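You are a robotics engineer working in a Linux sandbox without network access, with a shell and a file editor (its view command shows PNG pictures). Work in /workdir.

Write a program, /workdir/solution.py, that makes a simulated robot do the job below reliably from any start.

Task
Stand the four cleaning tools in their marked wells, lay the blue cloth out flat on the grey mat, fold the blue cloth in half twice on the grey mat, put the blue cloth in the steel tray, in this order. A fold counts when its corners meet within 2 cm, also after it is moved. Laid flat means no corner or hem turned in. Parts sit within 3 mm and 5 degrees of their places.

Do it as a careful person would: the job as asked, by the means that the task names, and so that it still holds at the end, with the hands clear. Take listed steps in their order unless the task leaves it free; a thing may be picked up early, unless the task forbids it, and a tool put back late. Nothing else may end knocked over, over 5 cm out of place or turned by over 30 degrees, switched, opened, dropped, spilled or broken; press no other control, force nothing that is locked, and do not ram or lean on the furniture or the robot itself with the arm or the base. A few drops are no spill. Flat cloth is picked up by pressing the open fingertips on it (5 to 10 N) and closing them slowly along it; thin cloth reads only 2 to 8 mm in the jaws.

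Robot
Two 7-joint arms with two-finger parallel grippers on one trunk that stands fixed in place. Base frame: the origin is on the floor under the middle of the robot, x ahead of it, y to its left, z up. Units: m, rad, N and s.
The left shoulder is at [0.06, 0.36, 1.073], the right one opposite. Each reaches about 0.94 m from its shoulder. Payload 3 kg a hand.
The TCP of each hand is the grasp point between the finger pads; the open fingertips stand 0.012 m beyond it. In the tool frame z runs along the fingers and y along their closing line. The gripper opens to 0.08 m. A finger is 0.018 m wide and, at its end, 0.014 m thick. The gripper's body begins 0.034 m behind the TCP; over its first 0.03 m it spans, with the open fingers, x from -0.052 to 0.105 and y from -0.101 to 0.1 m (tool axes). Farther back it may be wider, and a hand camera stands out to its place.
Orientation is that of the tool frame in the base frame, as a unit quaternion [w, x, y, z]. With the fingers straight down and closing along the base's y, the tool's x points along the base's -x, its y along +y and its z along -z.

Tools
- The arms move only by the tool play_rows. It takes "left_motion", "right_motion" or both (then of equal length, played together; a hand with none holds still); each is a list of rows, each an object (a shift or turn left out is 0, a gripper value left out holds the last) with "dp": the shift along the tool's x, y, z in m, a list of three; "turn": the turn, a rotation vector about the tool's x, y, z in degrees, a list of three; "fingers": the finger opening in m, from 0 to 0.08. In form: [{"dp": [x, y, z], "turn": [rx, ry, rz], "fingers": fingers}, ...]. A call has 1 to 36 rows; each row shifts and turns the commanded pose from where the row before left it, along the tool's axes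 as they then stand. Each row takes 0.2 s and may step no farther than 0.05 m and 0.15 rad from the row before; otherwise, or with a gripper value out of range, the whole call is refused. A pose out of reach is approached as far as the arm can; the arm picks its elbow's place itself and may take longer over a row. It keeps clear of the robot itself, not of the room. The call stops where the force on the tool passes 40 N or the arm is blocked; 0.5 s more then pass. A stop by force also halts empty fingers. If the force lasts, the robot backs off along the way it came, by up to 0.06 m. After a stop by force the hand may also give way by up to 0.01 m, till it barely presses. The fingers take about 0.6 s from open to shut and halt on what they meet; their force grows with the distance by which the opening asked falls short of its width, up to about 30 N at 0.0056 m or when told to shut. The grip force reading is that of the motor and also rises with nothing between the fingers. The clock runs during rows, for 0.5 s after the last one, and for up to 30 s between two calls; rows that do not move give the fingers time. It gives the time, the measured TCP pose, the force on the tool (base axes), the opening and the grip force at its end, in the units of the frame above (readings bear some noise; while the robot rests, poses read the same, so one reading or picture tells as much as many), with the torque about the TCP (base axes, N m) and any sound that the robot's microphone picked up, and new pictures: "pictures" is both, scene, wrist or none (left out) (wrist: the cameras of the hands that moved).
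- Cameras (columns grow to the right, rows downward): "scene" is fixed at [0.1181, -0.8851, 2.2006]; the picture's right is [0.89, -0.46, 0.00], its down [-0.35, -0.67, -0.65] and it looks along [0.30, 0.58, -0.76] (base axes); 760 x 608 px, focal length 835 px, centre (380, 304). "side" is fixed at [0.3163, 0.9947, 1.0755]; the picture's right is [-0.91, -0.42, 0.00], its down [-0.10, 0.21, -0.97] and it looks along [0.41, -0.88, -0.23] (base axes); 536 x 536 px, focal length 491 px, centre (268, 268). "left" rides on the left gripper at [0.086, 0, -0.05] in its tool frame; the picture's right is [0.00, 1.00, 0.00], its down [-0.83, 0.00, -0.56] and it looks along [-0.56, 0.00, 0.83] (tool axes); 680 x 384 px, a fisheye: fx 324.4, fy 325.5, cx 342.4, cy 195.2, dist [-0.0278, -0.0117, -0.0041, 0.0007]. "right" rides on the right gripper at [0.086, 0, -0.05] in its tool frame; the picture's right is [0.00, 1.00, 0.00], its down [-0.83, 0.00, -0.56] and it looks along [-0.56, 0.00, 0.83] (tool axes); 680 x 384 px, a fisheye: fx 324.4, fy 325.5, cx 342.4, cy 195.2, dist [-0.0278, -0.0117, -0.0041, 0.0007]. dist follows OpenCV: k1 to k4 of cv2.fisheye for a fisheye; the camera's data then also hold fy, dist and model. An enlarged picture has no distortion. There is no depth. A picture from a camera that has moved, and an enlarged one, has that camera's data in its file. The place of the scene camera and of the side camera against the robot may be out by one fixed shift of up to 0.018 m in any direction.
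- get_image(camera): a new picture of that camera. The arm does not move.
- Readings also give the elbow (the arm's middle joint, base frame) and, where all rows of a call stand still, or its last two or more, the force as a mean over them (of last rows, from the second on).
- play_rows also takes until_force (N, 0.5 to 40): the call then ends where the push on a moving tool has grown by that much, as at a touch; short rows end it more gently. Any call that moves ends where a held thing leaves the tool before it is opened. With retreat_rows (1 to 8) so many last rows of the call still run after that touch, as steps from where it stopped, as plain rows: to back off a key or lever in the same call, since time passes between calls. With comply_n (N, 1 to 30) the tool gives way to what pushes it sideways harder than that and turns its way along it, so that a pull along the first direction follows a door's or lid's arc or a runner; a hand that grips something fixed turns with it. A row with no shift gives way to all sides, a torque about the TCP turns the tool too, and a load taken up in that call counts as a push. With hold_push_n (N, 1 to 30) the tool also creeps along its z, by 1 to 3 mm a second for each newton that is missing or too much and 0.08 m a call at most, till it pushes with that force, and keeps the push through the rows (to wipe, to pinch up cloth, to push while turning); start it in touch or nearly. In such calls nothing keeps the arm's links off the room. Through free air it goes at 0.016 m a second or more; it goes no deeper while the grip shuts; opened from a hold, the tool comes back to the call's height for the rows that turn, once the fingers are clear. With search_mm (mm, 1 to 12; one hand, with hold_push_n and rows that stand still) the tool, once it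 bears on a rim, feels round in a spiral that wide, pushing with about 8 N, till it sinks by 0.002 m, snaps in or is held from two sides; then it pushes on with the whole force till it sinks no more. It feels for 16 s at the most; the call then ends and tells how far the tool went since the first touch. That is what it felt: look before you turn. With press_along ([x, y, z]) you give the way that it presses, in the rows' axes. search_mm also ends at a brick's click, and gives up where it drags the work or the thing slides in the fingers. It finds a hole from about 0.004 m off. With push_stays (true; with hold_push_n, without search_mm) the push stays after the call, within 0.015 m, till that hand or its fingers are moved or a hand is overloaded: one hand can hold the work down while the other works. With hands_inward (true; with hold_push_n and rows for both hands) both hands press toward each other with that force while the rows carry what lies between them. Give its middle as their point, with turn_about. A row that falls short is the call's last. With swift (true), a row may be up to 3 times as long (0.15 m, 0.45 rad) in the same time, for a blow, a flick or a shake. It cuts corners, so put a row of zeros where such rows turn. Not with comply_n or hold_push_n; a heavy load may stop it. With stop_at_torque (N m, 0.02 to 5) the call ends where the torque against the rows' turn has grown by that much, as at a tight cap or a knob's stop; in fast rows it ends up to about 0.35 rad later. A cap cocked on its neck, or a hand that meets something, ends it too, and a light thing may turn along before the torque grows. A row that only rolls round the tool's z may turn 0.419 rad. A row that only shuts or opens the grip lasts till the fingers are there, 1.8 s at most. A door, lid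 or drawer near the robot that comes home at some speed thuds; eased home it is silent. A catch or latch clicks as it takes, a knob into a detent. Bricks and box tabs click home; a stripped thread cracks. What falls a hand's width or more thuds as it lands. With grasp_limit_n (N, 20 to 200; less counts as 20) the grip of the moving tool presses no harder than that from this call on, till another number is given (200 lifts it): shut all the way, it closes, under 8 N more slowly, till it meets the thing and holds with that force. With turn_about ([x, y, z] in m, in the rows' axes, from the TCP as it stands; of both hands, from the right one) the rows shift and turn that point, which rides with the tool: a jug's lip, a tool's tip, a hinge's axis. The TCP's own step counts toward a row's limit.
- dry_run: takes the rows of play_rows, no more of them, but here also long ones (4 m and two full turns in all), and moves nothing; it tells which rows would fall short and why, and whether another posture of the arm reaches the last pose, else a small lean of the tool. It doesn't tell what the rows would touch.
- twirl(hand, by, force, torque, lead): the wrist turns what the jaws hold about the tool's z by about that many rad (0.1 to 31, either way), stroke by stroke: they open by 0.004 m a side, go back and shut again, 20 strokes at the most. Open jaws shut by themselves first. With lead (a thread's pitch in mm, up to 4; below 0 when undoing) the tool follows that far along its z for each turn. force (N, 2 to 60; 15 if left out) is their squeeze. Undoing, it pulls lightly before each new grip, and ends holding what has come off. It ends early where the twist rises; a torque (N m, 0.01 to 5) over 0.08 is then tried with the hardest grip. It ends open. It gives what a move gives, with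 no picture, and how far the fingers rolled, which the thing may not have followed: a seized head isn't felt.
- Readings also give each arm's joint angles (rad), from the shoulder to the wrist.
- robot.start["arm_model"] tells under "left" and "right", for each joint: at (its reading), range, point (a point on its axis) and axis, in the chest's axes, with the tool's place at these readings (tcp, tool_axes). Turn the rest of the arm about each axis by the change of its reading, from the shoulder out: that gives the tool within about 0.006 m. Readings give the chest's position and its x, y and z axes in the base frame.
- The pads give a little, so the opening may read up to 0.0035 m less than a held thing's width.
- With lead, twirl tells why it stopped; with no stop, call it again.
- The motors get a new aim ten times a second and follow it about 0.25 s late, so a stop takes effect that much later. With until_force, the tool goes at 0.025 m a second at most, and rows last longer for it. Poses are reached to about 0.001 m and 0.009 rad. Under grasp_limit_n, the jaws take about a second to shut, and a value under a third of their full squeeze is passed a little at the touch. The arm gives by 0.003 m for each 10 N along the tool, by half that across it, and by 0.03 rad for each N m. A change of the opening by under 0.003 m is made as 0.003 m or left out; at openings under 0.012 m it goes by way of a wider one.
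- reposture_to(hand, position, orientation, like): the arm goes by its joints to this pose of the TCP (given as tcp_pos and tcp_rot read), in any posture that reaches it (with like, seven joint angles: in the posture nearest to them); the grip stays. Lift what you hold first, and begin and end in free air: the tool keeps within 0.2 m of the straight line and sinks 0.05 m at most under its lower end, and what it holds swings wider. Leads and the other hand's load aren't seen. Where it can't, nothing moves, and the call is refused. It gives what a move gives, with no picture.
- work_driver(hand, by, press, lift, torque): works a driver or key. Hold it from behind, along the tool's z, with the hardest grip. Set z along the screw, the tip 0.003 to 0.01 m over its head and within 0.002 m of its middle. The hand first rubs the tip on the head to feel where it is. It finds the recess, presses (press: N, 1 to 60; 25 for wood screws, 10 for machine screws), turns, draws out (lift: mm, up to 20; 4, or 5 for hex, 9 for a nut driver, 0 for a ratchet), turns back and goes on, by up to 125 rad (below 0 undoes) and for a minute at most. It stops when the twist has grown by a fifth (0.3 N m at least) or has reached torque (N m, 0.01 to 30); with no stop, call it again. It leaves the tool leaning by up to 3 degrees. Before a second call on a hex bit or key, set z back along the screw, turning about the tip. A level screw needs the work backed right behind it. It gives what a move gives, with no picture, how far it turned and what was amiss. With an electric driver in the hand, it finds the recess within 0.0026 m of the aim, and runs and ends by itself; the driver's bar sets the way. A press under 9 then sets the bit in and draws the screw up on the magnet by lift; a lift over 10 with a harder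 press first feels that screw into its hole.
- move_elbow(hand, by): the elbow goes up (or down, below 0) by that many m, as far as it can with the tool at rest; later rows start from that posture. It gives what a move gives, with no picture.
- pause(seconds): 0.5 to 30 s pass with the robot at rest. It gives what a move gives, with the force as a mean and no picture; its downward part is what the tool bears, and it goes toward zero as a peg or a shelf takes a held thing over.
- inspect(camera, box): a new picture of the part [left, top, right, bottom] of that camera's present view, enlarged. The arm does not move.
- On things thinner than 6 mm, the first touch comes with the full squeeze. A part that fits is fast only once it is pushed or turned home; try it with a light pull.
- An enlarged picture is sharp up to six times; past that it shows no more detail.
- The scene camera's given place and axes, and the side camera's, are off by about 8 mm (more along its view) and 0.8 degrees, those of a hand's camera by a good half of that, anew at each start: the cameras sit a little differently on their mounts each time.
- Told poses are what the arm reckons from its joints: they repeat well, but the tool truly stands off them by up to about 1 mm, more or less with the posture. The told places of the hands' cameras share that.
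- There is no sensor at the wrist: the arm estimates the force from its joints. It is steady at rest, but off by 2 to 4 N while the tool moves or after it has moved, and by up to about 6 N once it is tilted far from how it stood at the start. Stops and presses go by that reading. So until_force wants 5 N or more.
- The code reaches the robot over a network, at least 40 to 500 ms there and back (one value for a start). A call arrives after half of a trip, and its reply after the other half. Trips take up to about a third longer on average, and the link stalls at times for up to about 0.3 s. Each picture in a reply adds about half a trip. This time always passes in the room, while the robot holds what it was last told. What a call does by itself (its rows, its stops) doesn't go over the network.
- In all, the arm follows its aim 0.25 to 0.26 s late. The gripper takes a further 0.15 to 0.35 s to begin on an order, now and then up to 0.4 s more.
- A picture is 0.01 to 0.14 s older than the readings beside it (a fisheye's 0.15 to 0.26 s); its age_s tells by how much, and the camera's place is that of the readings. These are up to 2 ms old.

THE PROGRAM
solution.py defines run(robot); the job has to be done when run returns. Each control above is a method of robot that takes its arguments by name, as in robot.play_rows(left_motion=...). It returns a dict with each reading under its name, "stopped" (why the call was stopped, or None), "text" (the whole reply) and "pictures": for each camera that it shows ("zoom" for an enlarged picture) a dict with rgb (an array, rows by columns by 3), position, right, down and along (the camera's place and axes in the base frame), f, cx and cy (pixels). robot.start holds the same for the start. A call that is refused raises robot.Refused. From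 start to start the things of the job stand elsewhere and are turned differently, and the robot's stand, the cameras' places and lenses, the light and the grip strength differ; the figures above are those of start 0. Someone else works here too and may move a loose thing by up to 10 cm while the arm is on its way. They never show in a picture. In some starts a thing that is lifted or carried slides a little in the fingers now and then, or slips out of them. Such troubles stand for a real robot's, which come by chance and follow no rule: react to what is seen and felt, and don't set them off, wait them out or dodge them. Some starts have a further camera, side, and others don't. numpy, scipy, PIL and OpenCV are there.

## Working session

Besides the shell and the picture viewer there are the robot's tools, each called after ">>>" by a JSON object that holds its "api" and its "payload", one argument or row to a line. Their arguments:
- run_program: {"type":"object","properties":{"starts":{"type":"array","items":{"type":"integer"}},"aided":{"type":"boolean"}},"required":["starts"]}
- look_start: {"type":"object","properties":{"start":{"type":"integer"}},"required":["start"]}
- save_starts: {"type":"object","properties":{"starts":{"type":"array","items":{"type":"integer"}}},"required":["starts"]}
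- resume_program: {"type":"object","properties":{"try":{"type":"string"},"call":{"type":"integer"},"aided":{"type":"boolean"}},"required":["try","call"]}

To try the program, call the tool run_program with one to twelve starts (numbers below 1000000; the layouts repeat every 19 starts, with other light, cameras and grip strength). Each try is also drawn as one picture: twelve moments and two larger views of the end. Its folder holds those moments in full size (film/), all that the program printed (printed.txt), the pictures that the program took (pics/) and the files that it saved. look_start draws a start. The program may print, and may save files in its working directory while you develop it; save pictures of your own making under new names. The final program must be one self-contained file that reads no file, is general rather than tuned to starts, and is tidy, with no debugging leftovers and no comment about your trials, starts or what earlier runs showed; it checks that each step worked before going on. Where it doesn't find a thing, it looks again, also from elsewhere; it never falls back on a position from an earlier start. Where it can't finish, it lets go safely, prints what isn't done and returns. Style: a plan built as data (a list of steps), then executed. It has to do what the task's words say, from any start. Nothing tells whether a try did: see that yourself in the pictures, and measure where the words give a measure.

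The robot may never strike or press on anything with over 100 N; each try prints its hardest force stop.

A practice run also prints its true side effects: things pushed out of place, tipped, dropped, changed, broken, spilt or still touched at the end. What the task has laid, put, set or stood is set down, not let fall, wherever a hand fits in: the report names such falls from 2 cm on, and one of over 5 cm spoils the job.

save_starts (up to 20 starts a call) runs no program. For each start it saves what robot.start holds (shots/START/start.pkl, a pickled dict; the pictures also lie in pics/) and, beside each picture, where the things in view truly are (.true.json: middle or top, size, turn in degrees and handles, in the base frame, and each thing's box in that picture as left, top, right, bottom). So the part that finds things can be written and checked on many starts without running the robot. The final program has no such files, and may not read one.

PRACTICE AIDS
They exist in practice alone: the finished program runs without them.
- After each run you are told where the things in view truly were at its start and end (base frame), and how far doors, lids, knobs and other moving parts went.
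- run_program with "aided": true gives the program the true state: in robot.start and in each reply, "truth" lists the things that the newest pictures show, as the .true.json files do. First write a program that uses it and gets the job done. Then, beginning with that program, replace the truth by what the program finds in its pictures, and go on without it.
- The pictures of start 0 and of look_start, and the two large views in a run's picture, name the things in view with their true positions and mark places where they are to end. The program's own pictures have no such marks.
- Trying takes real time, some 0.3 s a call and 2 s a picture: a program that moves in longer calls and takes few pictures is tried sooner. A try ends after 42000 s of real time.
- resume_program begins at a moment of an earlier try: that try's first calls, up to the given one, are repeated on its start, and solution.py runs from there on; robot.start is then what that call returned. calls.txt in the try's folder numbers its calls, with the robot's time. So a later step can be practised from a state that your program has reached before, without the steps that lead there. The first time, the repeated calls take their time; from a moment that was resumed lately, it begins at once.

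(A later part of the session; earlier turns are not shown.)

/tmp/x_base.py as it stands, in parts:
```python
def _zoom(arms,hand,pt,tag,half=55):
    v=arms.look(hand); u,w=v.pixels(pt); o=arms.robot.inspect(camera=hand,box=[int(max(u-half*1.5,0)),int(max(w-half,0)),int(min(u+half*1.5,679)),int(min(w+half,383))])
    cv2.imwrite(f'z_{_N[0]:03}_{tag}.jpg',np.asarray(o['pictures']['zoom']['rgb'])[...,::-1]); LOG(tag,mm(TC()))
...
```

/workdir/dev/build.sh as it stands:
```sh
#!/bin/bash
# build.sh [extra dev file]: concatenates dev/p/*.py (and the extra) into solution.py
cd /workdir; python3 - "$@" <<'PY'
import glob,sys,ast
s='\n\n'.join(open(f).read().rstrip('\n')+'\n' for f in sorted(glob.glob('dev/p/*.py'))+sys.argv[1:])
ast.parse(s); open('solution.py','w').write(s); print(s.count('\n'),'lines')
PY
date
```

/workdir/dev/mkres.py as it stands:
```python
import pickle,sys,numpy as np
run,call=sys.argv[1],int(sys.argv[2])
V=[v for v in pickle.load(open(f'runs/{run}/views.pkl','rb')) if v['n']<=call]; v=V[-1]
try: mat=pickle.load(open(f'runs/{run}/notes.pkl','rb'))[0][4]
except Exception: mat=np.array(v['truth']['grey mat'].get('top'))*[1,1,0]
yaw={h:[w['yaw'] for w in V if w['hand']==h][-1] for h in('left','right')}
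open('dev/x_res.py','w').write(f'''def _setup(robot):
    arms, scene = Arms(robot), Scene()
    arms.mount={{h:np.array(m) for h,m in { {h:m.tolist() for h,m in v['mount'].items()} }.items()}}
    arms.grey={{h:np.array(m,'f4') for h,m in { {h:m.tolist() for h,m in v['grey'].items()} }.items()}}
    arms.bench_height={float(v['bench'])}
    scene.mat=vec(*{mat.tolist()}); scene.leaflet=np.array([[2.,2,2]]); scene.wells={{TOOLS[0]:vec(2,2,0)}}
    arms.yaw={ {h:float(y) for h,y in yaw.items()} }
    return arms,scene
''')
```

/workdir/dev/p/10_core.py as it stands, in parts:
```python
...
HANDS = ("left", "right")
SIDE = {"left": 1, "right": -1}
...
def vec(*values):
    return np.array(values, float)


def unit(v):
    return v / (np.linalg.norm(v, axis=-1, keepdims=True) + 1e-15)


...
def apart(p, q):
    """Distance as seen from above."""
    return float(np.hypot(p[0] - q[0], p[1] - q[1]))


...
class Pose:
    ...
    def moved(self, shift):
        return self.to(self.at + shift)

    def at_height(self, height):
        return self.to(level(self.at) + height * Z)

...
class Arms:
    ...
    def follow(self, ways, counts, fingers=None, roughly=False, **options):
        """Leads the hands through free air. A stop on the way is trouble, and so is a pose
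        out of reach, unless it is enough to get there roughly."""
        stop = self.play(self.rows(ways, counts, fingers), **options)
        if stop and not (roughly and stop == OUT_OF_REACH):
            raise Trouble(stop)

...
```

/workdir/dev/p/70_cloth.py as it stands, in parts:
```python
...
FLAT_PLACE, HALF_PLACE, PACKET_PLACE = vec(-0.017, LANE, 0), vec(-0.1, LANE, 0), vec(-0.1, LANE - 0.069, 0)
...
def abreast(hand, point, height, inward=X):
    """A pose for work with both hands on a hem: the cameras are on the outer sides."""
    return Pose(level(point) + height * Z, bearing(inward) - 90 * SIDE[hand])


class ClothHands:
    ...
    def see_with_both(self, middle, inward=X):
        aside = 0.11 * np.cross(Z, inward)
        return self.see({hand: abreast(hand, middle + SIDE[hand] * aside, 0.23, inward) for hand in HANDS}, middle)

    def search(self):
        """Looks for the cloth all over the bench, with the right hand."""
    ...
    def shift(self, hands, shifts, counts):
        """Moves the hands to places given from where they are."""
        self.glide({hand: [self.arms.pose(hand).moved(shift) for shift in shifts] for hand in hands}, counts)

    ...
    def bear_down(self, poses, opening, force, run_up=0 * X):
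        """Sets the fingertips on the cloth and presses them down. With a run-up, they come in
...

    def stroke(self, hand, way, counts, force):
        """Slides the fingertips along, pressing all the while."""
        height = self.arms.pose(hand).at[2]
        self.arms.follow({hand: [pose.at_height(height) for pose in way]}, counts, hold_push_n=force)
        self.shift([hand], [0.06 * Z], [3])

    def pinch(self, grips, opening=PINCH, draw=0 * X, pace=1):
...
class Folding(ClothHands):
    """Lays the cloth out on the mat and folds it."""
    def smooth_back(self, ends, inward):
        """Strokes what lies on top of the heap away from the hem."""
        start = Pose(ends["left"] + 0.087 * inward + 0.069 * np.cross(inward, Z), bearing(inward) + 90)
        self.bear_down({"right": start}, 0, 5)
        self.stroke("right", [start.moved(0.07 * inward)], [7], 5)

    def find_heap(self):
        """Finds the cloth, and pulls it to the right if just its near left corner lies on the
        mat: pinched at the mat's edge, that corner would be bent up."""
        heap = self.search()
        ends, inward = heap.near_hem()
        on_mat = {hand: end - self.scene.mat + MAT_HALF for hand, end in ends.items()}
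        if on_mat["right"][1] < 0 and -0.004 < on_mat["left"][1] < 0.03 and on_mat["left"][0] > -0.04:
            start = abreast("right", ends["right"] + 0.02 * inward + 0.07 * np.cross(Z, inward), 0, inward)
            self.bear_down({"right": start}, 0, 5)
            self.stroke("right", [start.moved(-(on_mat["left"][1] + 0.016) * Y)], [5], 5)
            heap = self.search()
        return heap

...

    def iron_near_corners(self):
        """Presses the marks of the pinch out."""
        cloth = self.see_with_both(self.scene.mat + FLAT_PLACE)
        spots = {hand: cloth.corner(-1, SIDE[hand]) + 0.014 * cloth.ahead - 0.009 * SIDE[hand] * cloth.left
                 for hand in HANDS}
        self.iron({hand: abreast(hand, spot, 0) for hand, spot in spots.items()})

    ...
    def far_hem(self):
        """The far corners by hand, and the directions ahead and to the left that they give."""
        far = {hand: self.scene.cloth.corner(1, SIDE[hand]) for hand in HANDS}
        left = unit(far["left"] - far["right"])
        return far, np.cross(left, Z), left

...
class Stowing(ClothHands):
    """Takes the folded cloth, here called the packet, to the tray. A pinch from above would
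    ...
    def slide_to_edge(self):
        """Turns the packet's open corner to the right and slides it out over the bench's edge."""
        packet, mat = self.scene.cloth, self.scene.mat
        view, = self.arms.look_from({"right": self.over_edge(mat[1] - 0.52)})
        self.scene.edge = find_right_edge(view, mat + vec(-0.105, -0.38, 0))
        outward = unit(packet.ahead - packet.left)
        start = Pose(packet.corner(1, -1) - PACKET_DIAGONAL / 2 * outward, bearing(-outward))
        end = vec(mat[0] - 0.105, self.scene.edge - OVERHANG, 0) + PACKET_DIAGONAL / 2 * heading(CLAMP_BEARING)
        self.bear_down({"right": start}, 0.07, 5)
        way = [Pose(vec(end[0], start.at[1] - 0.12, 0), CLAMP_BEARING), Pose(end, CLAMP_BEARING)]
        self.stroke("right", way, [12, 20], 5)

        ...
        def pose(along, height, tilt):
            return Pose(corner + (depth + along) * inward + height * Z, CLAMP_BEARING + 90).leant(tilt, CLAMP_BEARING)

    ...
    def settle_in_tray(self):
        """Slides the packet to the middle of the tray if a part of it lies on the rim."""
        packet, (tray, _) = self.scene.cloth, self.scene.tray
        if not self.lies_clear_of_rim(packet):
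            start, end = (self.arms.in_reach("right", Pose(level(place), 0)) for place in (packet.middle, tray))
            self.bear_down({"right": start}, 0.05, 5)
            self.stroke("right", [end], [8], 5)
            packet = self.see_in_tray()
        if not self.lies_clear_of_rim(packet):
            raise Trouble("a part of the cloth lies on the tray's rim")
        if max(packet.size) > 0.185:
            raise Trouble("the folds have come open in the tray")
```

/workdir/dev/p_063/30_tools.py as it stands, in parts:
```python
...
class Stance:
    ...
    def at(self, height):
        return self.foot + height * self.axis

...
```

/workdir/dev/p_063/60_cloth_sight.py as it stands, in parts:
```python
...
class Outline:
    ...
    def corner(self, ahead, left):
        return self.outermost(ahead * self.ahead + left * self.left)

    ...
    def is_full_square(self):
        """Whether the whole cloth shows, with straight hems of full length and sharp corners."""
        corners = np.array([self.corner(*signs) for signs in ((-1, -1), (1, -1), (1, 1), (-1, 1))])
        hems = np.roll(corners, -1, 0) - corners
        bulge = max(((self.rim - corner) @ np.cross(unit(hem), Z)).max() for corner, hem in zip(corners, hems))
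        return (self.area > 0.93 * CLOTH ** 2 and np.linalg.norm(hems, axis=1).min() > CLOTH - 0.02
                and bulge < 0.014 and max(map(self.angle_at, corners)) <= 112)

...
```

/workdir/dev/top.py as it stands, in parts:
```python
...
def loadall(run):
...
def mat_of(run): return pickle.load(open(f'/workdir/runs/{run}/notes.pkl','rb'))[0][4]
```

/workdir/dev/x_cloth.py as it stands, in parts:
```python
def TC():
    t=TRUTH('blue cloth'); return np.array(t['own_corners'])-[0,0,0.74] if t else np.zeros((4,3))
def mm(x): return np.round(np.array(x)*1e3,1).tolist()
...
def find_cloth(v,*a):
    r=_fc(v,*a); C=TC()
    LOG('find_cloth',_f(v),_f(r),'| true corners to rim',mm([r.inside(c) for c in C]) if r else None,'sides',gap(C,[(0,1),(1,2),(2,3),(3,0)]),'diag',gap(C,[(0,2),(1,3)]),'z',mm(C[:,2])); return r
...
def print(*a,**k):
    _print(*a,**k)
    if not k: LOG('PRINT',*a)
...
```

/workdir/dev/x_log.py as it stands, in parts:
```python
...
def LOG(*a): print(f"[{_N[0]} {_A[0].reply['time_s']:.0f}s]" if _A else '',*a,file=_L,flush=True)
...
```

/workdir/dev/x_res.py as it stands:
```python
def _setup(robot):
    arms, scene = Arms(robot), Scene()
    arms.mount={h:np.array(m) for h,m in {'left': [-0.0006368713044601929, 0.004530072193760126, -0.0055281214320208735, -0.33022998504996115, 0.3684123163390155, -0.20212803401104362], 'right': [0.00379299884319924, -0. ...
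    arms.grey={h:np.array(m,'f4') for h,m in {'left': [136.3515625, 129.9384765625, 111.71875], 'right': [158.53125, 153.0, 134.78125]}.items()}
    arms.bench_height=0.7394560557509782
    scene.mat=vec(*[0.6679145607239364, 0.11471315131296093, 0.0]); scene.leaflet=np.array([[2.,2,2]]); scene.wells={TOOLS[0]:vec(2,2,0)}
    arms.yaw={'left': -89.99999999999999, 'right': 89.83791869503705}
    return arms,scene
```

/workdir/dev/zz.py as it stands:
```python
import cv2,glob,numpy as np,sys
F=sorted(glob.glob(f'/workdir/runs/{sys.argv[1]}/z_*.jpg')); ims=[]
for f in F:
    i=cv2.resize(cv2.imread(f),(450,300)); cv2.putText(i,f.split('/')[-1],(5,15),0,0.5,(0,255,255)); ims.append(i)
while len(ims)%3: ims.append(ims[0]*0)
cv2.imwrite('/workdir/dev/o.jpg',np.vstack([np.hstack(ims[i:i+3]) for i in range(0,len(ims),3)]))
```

View /workdir/dev/o.jpg

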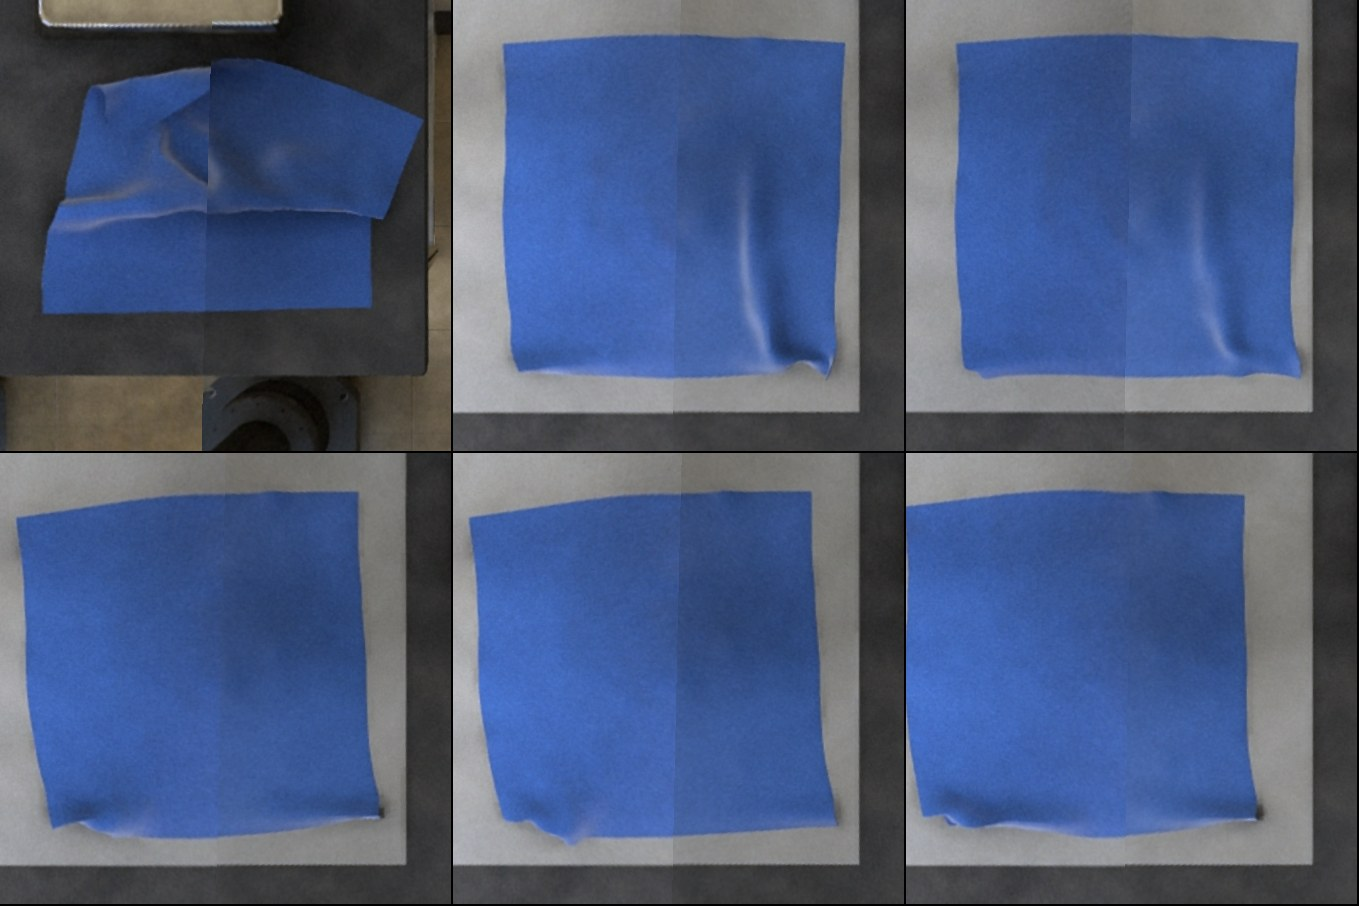

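```bash
cd /workdir/dev; cat > fh.py <<'E'
import glob,re,sys,numpy as np
for f in sorted(sum([glob.glob(f'/workdir/runs/{r}_start*/log.txt') for r in sys.argv[1].split(',')],[])):
    t=open(f).read(); d=f.split('/')[-2]
    if 'lay the cloth out' not in t: continue
    t=t.split('===== lay the cloth out')[1].split('=====')[0]
    if 'pinched' not in t: continue
    a,b=t.split('pinched',1)
    g=lambda s:[(eval(x),eval(y),eval(z)) for x,y,z in re.findall(r'to rim (\[.*?\]) sides (\[.*?\]).*? z (\[.*?\])',s)]
    A,B=g(a),g(b); hem=re.findall(r'hem (\[\[.*)',a)[-1]
    r=lambda x:' '.join(f'{y:4.0f}' for y in x)
    print(f'{d:13} L{int(d.split("start")[1])%19:2} heap {A[0][1][3]:.0f} {A[-1][1][3]:.0f} err {r(np.array(eval(hem))[:,:2].ravel())} |',re.findall(r'\((0.\d+), np',b)[:2],'|',' | '.join(f'{r(np.array(s)[[0,2,3]])} z{r(np.array(z)[[0,3]])} in{r(np.array(i)[[0,3]])}' for i,s,z in B[:2]),re.findall(r'flat, (\w+)',b)[:1])
E
python3 fh.py 053,064,065
```

```text
053_start125  L11 heap 264 266 err    0    1   -1    1 | ['0.0021', '0.0021'] |  263  265  272 z   3    3 in  -3   -5 |  268  272  273 z   3    3 in  -1   -3 ['True']
053_start49   L11 heap 264 266 err   -2    0   -2    0 | ['0.0019', '0.0019'] |  261  266  266 z   3   16 in  -4   -6 |  267  271  268 z   3    7 in  -1   -3 ['True']
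053_start57   L 0 heap 263 260 err   -2   -2   -1    1 | ['0.0018', '0.0018'] |  262  265  269 z   3    3 in  -3   -3 |  266  270  270 z   3    3 in  -2   -1 ['True']
053_start58   L 1 heap 264 262 err   -2    1   -1    0 | ['0.0019', '0.0019'] |  262  265  269 z   3    3 in  -4   -6 |  266  270  269 z   3    3 in  -2   -3 ['True']
053_start59   L 2 heap 264 262 err   -2   -2   -1    2 | ['0.0018', '0.0018'] |  261  263  269 z   3    3 in  -5   -3 |  266  269  269 z   3    3 in  -2   -2 ['True']
053_start60   L 3 heap 264 261 err   -1   -2   -1    1 | ['0.0021', '0.0021'] |  260  264  270 z   3    3 in  -5   -4 |  266  270  271 z   3    3 in  -2   -2 ['True']
053_start61   L 4 heap 263 261 err    0   -1   -1   -0 | ['0.0019', '0.0019'] |  263  263  269 z   3    3 in  -4   -4 |  267  269  270 z   3    3 in  -2   -2 ['True']
053_start62   L 5 heap 266 270 err    0    0    1   -1 | ['0.002', '0.0022'] |  264  265  273 z   3    3 in  -4   -3 |  268  271  273 z   3    3 in  -2   -2 ['True']
053_start63   L 6 heap 264 261 err   -0   -0   -0    1 | ['0.0021', '0.0021'] |  262  260  269 z   3    3 in  -4   -2 |  267  269  271 z   3    3 in  -2   -3 ['True']
053_start64   L 7 heap 264 262 err   -0   -0   -1    1 | ['0.0019', '0.0019'] |  263  261  270 z   3    3 in  -5   -3 |  267  270  271 z   3    3 in  -2   -1 ['True']
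053_start65   L 8 heap 265 262 err   -1   -2    0   -0 | ['0.0019', '0.0021'] |  262  263  269 z   4    3 in  -4   -4 |  266  269  271 z   3    3 in  -2   -3 ['True']
053_start68   L11 heap 264 267 err   -2    0   -1    1 | ['0.0021', '0.0021'] |  263  270  262 z   3   16 in  -4   -1 |  267  274  260 z   3    8 in  -2   -0 ['True']
065_start100  L 5 heap 266 267 err    0    2   -0    0 | ['0.0019', '0.0019'] |  262  265  273 z   3    3 in  -5   -5 |  267  271  273 z   3    3 in  -2   -3 ['True']
065_start119  L 5 heap 266 269 err   -1    1    0   -0 | ['0.0019', '0.0019'] |  263  265  274 z   3    3 in  -5   -5 |  267  271  275 z   3    3 in  -1   -3 ['True']
065_start163  L11 heap 264 265 err   -2   -1   -1   -0 | ['0.0018', '0.002'] |  262  266  271 z   3    3 in  -4   -5 |  267  271  271 z   3    3 in  -2   -2 ['True']
065_start182  L11 heap 265 265 err    0   -1   -1    1 | ['0.002', '0.0021'] |  262  265  271 z   3    3 in  -3   -4 |  267  270  271 z   3    3 in  -2   -2 ['True']
065_start66   L 9 heap 264 261 err   -2    0   -2    2 | ['0.002', '0.002'] |  262  262  268 z   3    3 in  -5   -5 |  266  269  268 z   3    3 in  -2   -3 ['True']
065_start67   L10 heap 265 262 err   -2   -2   -0   -0 | ['0.0019', '0.002'] |  260  261  268 z   3    3 in  -4   -2 |  266  269  269 z   3    3 in  -3   -2 ['True']
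065_start69   L12 heap 264 262 err   -1    1    0    0 | ['0.0018', '0.0019'] |  261  264  271 z   3    3 in  -6   -5 |  267  271  270 z   3    3 in  -2   -3 ['True']
065_start70   L13 heap 265 262 err   -2   -0   -1    0 | ['0.002', '0.002'] |  262  263  271 z   3    3 in  -4   -5 |  268  270  271 z   3    3 in  -2   -2 ['True']
065_start71   L14 heap 265 262 err   -1    0   -1    0 | ['0.0019', '0.0019'] |  262  265  269 z   3    3 in  -4   -4 |  267  270  269 z   3    3 in  -2   -2 ['True']
065_start72   L15 heap 264 260 err   -2   -1    0    2 | ['0.0019', '0.0019'] |  262  264  268 z   3    3 in  -3   -5 |  265  270  269 z   3    3 in  -1   -3 ['True']
065_start73   L16 heap 266 263 err    0    1    0    1 | ['0.002', '0.002'] |  265  257  254 z  17    3 in  -0   -1 |  266  258  261 z   9    3 in  -0    6 ['False']
065_start74   L17 heap 266 263 err   -2   -0   -1   -0 | ['0.0019', '0.0019'] |  262  264  272 z   3    3 in  -6   -5 |  267  270  272 z   3    3 in  -2   -3 ['True']
```

```bash
cd /workdir; python3 dev/mkres.py 065_start73 123; cat > /tmp/x_w.py <<'E'
def _show(s,tag):
    c=s.see_with_both(s.scene.mat+FLAT_PLACE); LOG(tag,c.is_full_square(),mm(TC()))
    for h,v in zip(HANDS,c.views): _zoom(s.arms,h,c.corner(-1,SIDE[h])+vec(0.02,-0.03*SIDE[h],0),tag+h,50)
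    return c
def _run(robot):
    arms,scene=_setup(robot); s=Folding(arms,scene)
    c=_show(s,'laid')
    spots={h:abreast(h,c.corner(-1,SIDE[h])+0.016*c.ahead-0.04*SIDE[h]*c.left,0) for h in HANDS}
    s.bear_down(spots,0,4)
    arms.follow({h:[arms.pose(h).moved(0.036*SIDE[h]*c.left)] for h in HANDS},[9],hold_push_n=4); LOG(arms.reply['left_force'],arms.reply['right_force'])
    s.shift(HANDS,[0.06*Z],[3])
    c=_show(s,'spread')
    s.iron_near_corners()
    c=_show(s,'ironed')
E
dev/build.sh dev/x_log.py dev/x_cloth.py dev/x_res.py /tmp/x_base.py /tmp/x_w.py
```

```text
1824 lines
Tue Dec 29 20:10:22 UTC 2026
```

>>> {"api": "resume_program", "payload": {
  "try": "065_start73",
  "call": 123,
  "aided": true
}}

```text
start 73: the program ran to its end; ended at 282 s after 34 calls; force stops 0; side effects: none; picture: runs/073_start73/film.png
truly, at the start (base frame, m): dust blower middle [0.798, 0.401, 0.797], turned -98.0 degrees; dropper bottle middle [0.575, 0.422, 0.785], turned -39.0 degrees; swab tube middle [0.715, 0.407, 0.789], turned -115.0 degrees; lens brush middle [0.655, 0.399, 0.791], turned -92.0 degrees; blue cloth middle [0.564, -0.316, 0.746], its own corners [[0.494, -0.427, 0.741], [0.649, -0.465, 0.741], [0.557, -0.234, 0.748], [0.493, -0.161, 0.741]], 51% lying open; grey mat top [0.668, 0.065, 0.742], turned -90.0 degrees; steel tray top [0.813, -0.26, 0.744], turned -90.0 degrees; steel tray middle [0.813, -0.26, 0.752], turned -90.0 degrees
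truly, at the end (base frame, m): dust blower middle [0.776, 0.295, 0.803], turned -98.0 degrees; dropper bottle middle [0.703, 0.295, 0.791], turned -38.0 degrees; swab tube middle [0.634, 0.295, 0.795], turned -101.0 degrees; lens brush middle [0.572, 0.295, 0.798], turned -17.0 degrees; blue cloth middle [0.65, 0.034, 0.743], its own corners [[0.52, -0.114, 0.747], [0.785, -0.098, 0.743], [0.78, 0.174, 0.743], [0.509, 0.155, 0.743]], 98% lying open; grey mat top [0.668, 0.065, 0.742], turned -90.0 degrees; steel tray top [0.813, -0.26, 0.744], turned -90.0 degrees; steel tray middle [0.813, -0.26, 0.752], turned -90.0 degrees; leaflet middle [1.01, 0.239, 0.873], turned -92.0 degrees
END gap 388.0
```

```bash
cd /workdir; cut -c1-250 runs/073_start73/log.txt; python3 dev/zz.py 073_start73
```

```text
[2 243s] find_cloth (V2, V2) O(mid [0.6525 0.0386] turn -0.3 size [274.5, 272.9] area 0.934 whole True) | true corners to rim [-0.5, -1.4, -2.9, -1.4] sides [264.6, 275.0, 257.2, 253.5] diag [372.9, 369.2] z [17.0, 3.0, 3.0, 3.0]
[2 243s] laid False [[520.0, -87.0, 17.0], [784.0, -99.0, 3.0], [784.0, 176.0, 3.0], [527.0, 166.0, 3.0]]
[4 244s] laidleft [[520.0, -87.0, 17.0], [784.0, -99.0, 3.0], [784.0, 176.0, 3.0], [527.0, 166.0, 3.0]]
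[6 246s] laidright [[520.0, -87.0, 17.0], [784.0, -99.0, 3.0], [784.0, 176.0, 3.0], [527.0, 166.0, 3.0]]
[11 255s] [-0.6, -3.3, 2.7] [-0.7, 2.3, 4.9]
[15 260s] find_cloth (V15, V15) O(mid [0.6513 0.0316] turn 1.6 size [275.1, 281.7] area 0.947 whole True) | true corners to rim [-1.1, -1.4, -2.6, -2.6] sides [264.6, 272.0, 270.6, 270.3] diag [387.4, 374.4] z [11.0, 3.0, 3.0, 3.0]
[15 260s] spread True [[521.0, -114.0, 11.0], [785.0, -98.0, 3.0], [780.0, 174.0, 3.0], [510.0, 156.0, 3.0]]
[17 261s] spreadleft [[521.0, -114.0, 11.0], [785.0, -98.0, 3.0], [780.0, 174.0, 3.0], [510.0, 156.0, 3.0]]
[19 262s] spreadright [[521.0, -114.0, 11.0], [785.0, -98.0, 3.0], [780.0, 174.0, 3.0], [510.0, 156.0, 3.0]]
[21 264s] find_cloth (V21, V21) O(mid [0.6514 0.0315] turn 1.6 size [275.2, 281.7] area 0.947 whole True) | true corners to rim [-1.1, -1.0, -2.6, -2.8] sides [264.6, 272.0, 270.6, 270.3] diag [387.4, 374.4] z [11.0, 3.0, 3.0, 3.0]
[30 279s] find_cloth (V30, V30) O(mid [0.6509 0.0311] turn 1.6 size [276.0, 282.5] area 0.948 whole True) | true corners to rim [-0.3, -1.0, -2.6, -2.1] sides [265.5, 272.0, 271.7, 269.3] diag [388.0, 374.4] z [7.0, 3.0, 3.0, 3.0]
[30 279s] ironed True [[520.0, -114.0, 7.0], [785.0, -98.0, 3.0], [780.0, 174.0, 3.0], [509.0, 155.0, 3.0]]
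[32 280s] ironedleft [[520.0, -114.0, 7.0], [785.0, -98.0, 3.0], [780.0, 174.0, 3.0], [509.0, 155.0, 3.0]]
[34 281s] ironedright [[520.0, -114.0, 7.0], [785.0, -98.0, 3.0], [780.0, 174.0, 3.0], [509.0, 155.0, 3.0]]
[34 281s] PRINT END gap 388.0
```

View /workdir/dev/o.jpg

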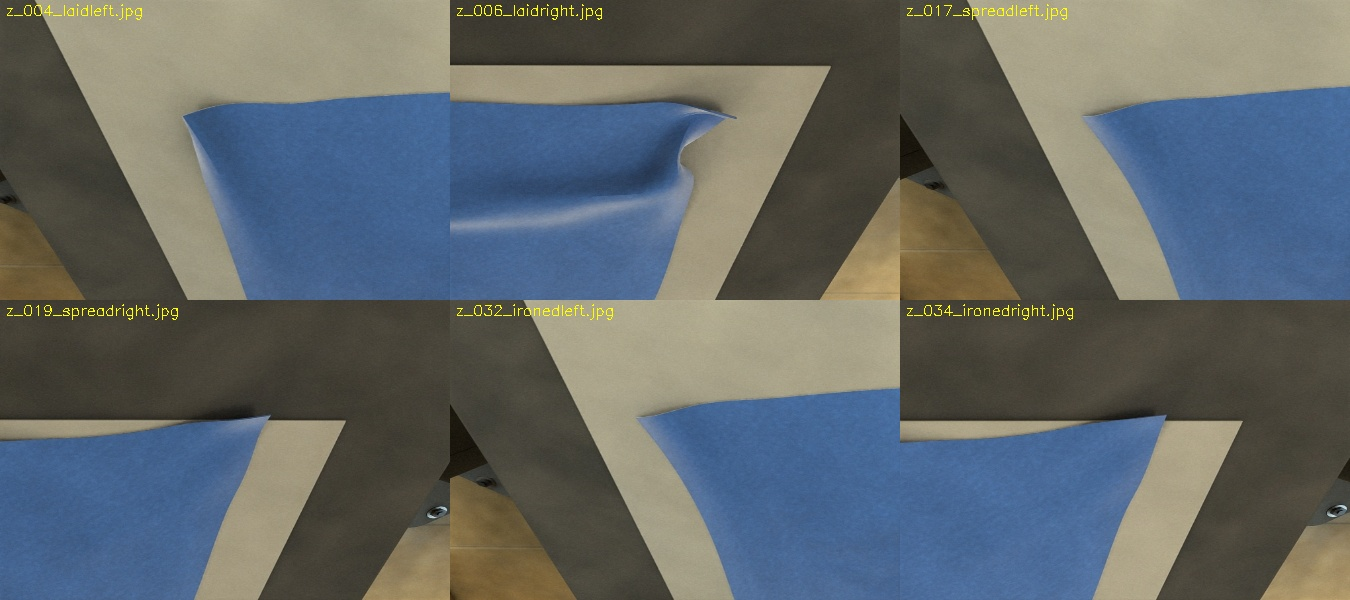

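```bash
cd /workdir/dev; cat > fh2.py <<'E'
from top import *
import re
for f in sorted(sum([glob.glob(f'/workdir/runs/{r}_start*/log.txt') for r in sys.argv[1].split(',')],[])):
    t=open(f).read(); d=f.split('/')[-2]
    if 'lay the cloth out' not in t: continue
    t=t.split('===== lay the cloth out')[1].split('=====')[0]
    if 'pinched' not in t: continue
    n=int(re.search(r'find_cloth \(V(\d+)',t.split('pinched',1)[1]).group(1)); V=loadall(d); m=mat_of(d)
    if n not in V or len(V[n])<2: print(d,'no views'); continue
    c=find_cloth(V[n],m+FLAT_PLACE,0.26,0.26); K={k:c.corner(*k) for k in((-1,-1),(1,-1),(1,1),(-1,1))}
    left=unit(K[1,1]-K[1,-1]); B=np.array([np.cross(left,Z),left]).T
    r=lambda x:' '.join(f'{y*1e3:5.0f}' for y in x)
    print(f'{d:13} near {r([apart(K[-1,1],K[-1,-1])])} far {r([apart(K[1,1],K[1,-1])])} | R {r((K[-1,-1]-K[1,-1])@B)} L {r((K[-1,1]-K[1,1])@B)}',c.is_full_square())
E
python3 fh2.py 053,065
```

```text
053_start125  near   264 far   270 | R  -260     0 L  -262    -6 True
053_start49   near   256 far   268 | R  -260    -2 L  -272   -15 False
053_start57   near   263 far   272 | R  -259     2 L  -262    -7 True
053_start58   near   260 far   271 | R  -260     1 L  -261    -9 True
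053_start59   near   262 far   274 | R  -258     3 L  -261   -10 True
053_start60   near   261 far   273 | R  -258     2 L  -261   -10 True
053_start61   near   261 far   273 | R  -260     5 L  -260    -7 True
053_start62   near   266 far   272 | R  -260     1 L  -261    -4 True
053_start63   near   262 far   270 | R  -260     3 L  -259    -5 True
053_start64   near   262 far   273 | R  -259     3 L  -261    -9 True
053_start65   near   261 far   272 | R  -260     1 L  -260   -11 True
053_start68   near   255 far   270 | R  -260    -3 L  -273   -18 False
065_start100  near   264 far   270 | R  -258    -1 L  -262    -7 True
065_start119  near   265 far   272 | R  -261     0 L  -262    -7 True
065_start163  near   262 far   271 | R  -260     0 L  -262    -8 True
065_start182  near   264 far   271 | R  -260     2 L  -261    -5 True
065_start66   near   259 far   271 | R  -259     4 L  -260    -8 True
065_start67   near   262 far   272 | R  -257     3 L  -258    -7 True
065_start69   near   261 far   271 | R  -257     1 L  -261    -9 True
065_start70   near   262 far   271 | R  -259    -0 L  -261   -10 True
065_start71   near   261 far   272 | R  -259     2 L  -263    -8 True
065_start72   near   261 far   272 | R  -260     0 L  -262   -11 True
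065_start73   near   248 far   272 | R  -265    13 L  -260   -11 False
065_start74   near   262 far   271 | R  -259     1 L  -261    -8 True
```

```bash
cd /workdir; python3 - <<'E'
p='dev/p/70_cloth.py'; s=open(p).read()
def rep(a,b):
    global s
    assert s.count(a)==1,(a,s.count(a)); s=s.replace(a,b)
rep('''    def stroke(self, hand, way, counts, force):
        """Slides the fingertips along, pressing all the while."""
        height = self.arms.pose(hand).at[2]
        self.arms.follow({hand: [pose.at_height(height) for pose in way]}, counts, hold_push_n=force)
        self.shift([hand], [0.06 * Z], [3])
''','''    def stroke(self, ways, counts, force):
        """Slides the fingertips along, pressing all the while."""
        flat = {hand: [pose.at_height(self.arms.pose(hand).at[2]) for pose in way] for hand, way in ways.items()}
        self.arms.follow(flat, counts, hold_push_n=force)
        self.shift(ways, [0.06 * Z], [3])
''')
rep('''self.stroke("right", [start.moved(0.07 * inward)], [7], 5)''','''self.stroke({"right": [start.moved(0.07 * inward)]}, [7], 5)''')
rep('''self.stroke("right", [start.moved(-(on_mat["left"][1] + 0.016) * Y)], [5], 5)''','''self.stroke({"right": [start.moved(-(on_mat["left"][1] + 0.016) * Y)]}, [5], 5)''')
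rep('''self.stroke("right", way, [12, 20], 5)''','''self.stroke({"right": way}, [12, 20], 5)''')
rep('''self.stroke("right", [end], [8], 5)''','''self.stroke({"right": [end]}, [8], 5)''')
rep('''    def iron_near_corners(self):
        """Presses the marks of the pinch out."""
        cloth = self.see_with_both(self.scene.mat + FLAT_PLACE)
''','''    def spread_near_corners(self):
        """Draws the near corners apart till they are in line with the far ones."""
        far, ahead, left = self.far_hem()
        starts, ways = {}, {}
        for hand in HANDS:
            corner, outward = self.scene.cloth.corner(-1, SIDE[hand]), SIDE[hand] * left
            starts[hand] = abreast(hand, corner + 0.016 * ahead - 0.04 * outward, 0)
            ways[hand] = [starts[hand].moved(np.clip((far[hand] - corner) @ outward, 0, 0.03) * outward)]
        self.bear_down(starts, 0, 4)
        self.stroke(ways, [5], 4)

    def iron_near_corners(self):
        """Presses the marks of the pinch out."""
        cloth = self.see_with_both(self.scene.mat + FLAT_PLACE)
        if not cloth.is_full_square():
            self.spread_near_corners()
            cloth = self.see_with_both(self.scene.mat + FLAT_PLACE)
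''')
open(p,'w').write(s)
E
cat > /tmp/x_w.py <<'E'
def _run(robot):
    arms,scene=_setup(robot); s=Folding(arms,scene); st=Stowing(arms,scene)
    for f in (s.iron_near_corners,s.check_flat,s.fold_first,s.check_half,s.fold_second,st.check_packet,st.iron_open_corner,st.check_packet,st.slide_to_edge,st.check_at_edge,st.put_in_tray,st.see_in_tray,st.settle_in_tray):
        LOG('=====',f.__name__); f()
E
dev/build.sh; python3 dev/smoke.py; dev/build.sh dev/x_log.py dev/x_cloth.py dev/x_res.py /tmp/x_base.py /tmp/x_w.py
```

```text
1680 lines
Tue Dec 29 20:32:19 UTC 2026
The job is done.
101 calls 192 s
1828 lines
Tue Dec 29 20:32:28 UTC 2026
```

>>> {"api": "resume_program", "payload": {
  "try": "065_start73",
  "call": 123,
  "aided": true
}}

```text
start 73: the program ran to its end; ended at 419 s after 85 calls; force stops 0; side effects: none; picture: runs/074_start73/film.png
truly, at the start (base frame, m): dust blower middle [0.798, 0.401, 0.797], turned -98.0 degrees; dropper bottle middle [0.575, 0.422, 0.785], turned -39.0 degrees; swab tube middle [0.715, 0.407, 0.789], turned -115.0 degrees; lens brush middle [0.655, 0.399, 0.791], turned -92.0 degrees; blue cloth middle [0.564, -0.316, 0.746], its own corners [[0.494, -0.427, 0.741], [0.649, -0.465, 0.741], [0.557, -0.234, 0.748], [0.493, -0.161, 0.741]], 51% lying open; grey mat top [0.668, 0.065, 0.742], turned -90.0 degrees; steel tray top [0.813, -0.26, 0.744], turned -90.0 degrees; steel tray middle [0.813, -0.26, 0.752], turned -90.0 degrees
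truly, at the end (base frame, m): dust blower middle [0.776, 0.295, 0.803], turned -98.0 degrees; dropper bottle middle [0.703, 0.295, 0.791], turned -38.0 degrees; swab tube middle [0.634, 0.295, 0.795], turned -101.0 degrees; lens brush middle [0.572, 0.295, 0.798], turned -17.0 degrees; blue cloth middle [0.811, -0.266, 0.752], its own corners [[0.753, -0.198, 0.745], [0.751, -0.205, 0.746], [0.748, -0.193, 0.746], [0.745, -0.212, 0.747]], 25% lying open; grey mat top [0.668, 0.065, 0.742], turned -90.0 degrees; steel tray top [0.813, -0.26, 0.744], turned -90.0 degrees; steel tray middle [0.813, -0.26, 0.752], turned -90.0 degrees; thumb nut middle [0.668, 0.598, 0.746], turned 90.0 degrees; thumb nut middle [0.738, 0.598, 0.746], turned 90.0 degrees
END gap 19.3
```

```bash
cd /workdir; grep -v "=====" runs/074_start73/log.txt | cut -c1-250
```

```text
[2 243s] find_cloth (V2, V2) O(mid [0.6528 0.0379] turn 0.0 size [273.6, 272.8] area 0.933 whole True) | true corners to rim [-0.5, -1.4, -3.0, -1.7] sides [264.6, 275.0, 257.2, 253.5] diag [372.9, 369.2] z [17.0, 3.0, 3.0, 3.0]
[11 257s] find_cloth (V11, V11) O(mid [0.6532 0.0366] turn 0.6 size [273.6, 277.3] area 0.950 whole True) | true corners to rim [-2.5, -0.7, -2.6, -4.1] sides [262.3, 273.0, 269.2, 270.3] diag [382.9, 376.9] z [14.0, 3.0, 3.0, 3.0]
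[20 271s] find_cloth (V20, V20) O(mid [0.6524 0.0364] turn 1.2 size [275.6, 277.8] area 0.950 whole True) | true corners to rim [-2.1, -0.8, -2.6, -2.3] sides [263.2, 273.0, 271.3, 270.2] diag [385.0, 377.0] z [9.0, 3.0, 3.0, 3.0]
[20 271s] NOTE (flat, True, 0.9500) | true [[521.0, -107.0, 9.0], [784.0, -98.0, 3.0], [783.0, 175.0, 3.0], [512.0, 163.0, 3.0]]
[24 285s]    pinched [(0.002, np.float64(0.0164)), (0.002, np.float64(0.0164))]
[25 286s] off_middle (left) -> 0.0080 
[26 287s] off_middle (right) -> 0.0040 
[32 301s] find_cloth (V32, V32) O(mid [0.5756 0.0362] turn -0.6 size [145.4, 282.8] area 0.494 whole True) | true corners to rim [-0.9, -1.8, -2.3, 4.1] sides [3.7, 274.0, 28.3, 272.9] diag [277.1, 270.0] z [3.0, 4.0, 3.0, 13.0]
[32 301s] NOTE (half) | true [[635.0, -105.0, 3.0], [637.0, -102.0, 4.0], [641.0, 172.0, 3.0], [615.0, 167.0, 13.0]]
[37 313s]    pinched [(0.005, np.float64(0.0162))]
[39 316s] find_cloth (V39) O(mid [ 0.5721 -0.0753] turn 0.0 size [140.0, 63.2] area 0.101 whole False) | true corners to rim [-1.4, -1.5, -96.7, -87.7] sides [4.6, 188.1, 18.5, 184.0] diag [191.9, 180.4] z [3.0, 4.0, 109.0, 107.0]
[47 334s] find_cloth (V47) O(mid [ 0.5806 -0.0495] turn 0.0 size [152.8, 154.4] area 0.272 whole False) | true corners to rim [7.4, 4.7, -0.7, 9.6] sides [3.6, 14.1, 19.0, 7.1] diag [12.4, 6.7] z [3.0, 3.0, 1.0, 7.0]
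[49 336s] find_cloth (V47, V49) O(mid [ 0.579  -0.0495] turn 0.0 size [149.6, 152.8] area 0.270 whole True) | true corners to rim [7.6, 6.3, -0.7, 11.5] sides [3.6, 14.1, 19.0, 7.1] diag [12.4, 6.7] z [3.0, 3.0, 1.0, 7.0]
[49 336s] NOTE (packet) | true [[636.0, -107.0, 3.0], [638.0, -104.0, 3.0], [643.0, -117.0, 1.0], [633.0, -102.0, 7.0]]
[58 356s] find_cloth (V58) O(mid [ 0.581  -0.0499] turn 0.0 size [152.0, 155.2] area 0.272 whole False) | true corners to rim [6.7, 5.2, -1.6, 0.2] sides [3.2, 15.4, 16.5, 8.1] diag [13.2, 5.7] z [3.0, 3.0, 1.0, 5.0]
[60 359s] find_cloth (V58, V60) O(mid [ 0.579  -0.0495] turn 0.0 size [149.6, 152.8] area 0.270 whole True) | true corners to rim [6.4, 6.0, -1.6, 1.1] sides [3.2, 15.4, 16.5, 8.1] diag [13.2, 5.7] z [3.0, 3.0, 1.0, 5.0]
[60 359s] NOTE (packet) | true [[638.0, -106.0, 3.0], [639.0, -103.0, 3.0], [645.0, -117.0, 1.0], [644.0, -101.0, 5.0]]
[62 363s] find_right_edge (V62, [ 0.5624 -0.3157  0.    ]) -> -0.4702 
[70 381s] find_cloth (V70) O(mid [ 0.5851 -0.4114] turn 35.2 size [150.1, 150.2] area 0.270 whole True) | true corners to rim [8.5, 6.7, -0.2, 2.7] sides [5.7, 15.4, 16.5, 9.7] diag [12.2, 4.7] z [-6.0, -2.0, -8.0, 0.0]
[70 381s] NOTE (packet) | true [[567.0, -493.0, -6.0], [571.0, -493.0, -2.0], [562.0, -504.0, -8.0], [574.0, -496.0, 0.0]]
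[72 385s] find_tray ((V72), [ 0.8124 -0.2607  0.    ]) -> ([ 0.8124 -0.2607  0.    ], 0) 
[74 390s] find_cloth (V74) O(mid [ 0.5849 -0.4113] turn 35.2 size [150.1, 150.3] area 0.271 whole True) | true corners to rim [8.2, 6.4, -0.2, 2.6] sides [5.7, 15.4, 16.5, 9.7] diag [12.2, 4.7] z [-6.0, -2.0, -8.0, 0.0]
[74 390s] NOTE (packet) | true [[567.0, -493.0, -6.0], [571.0, -493.0, -2.0], [562.0, -504.0, -8.0], [574.0, -496.0, 0.0]]
[78 403s] clamp_corner () -> 0.1746 
[85 419s] find_cloth (V85) O(mid [ 0.8225 -0.2681] turn -2.0 size [163.6, 142.9] area 0.266 whole True) | true corners to rim [3.7, 3.2, -2.4, -1.8] sides [7.3, 12.4, 19.3, 16.2] diag [7.1, 9.3] z [5.0, 6.0, 6.0, 7.0]
[85 419s] NOTE (packet) | true [[753.0, -198.0, 5.0], [751.0, -205.0, 6.0], [748.0, -193.0, 6.0], [745.0, -212.0, 7.0]]
[85 419s] find_tray ((V85), [ 0.8124 -0.2607  0.    ]) -> ([ 0.8124 -0.2607  0.    ], 0) 
[85 419s] PRINT END gap 19.3
```

```bash
cd /workdir; cp -r dev/p dev/p_074; dev/build.sh dev/x_log.py dev/x_cloth.py
```

```text
1795 lines
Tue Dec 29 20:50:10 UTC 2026
```

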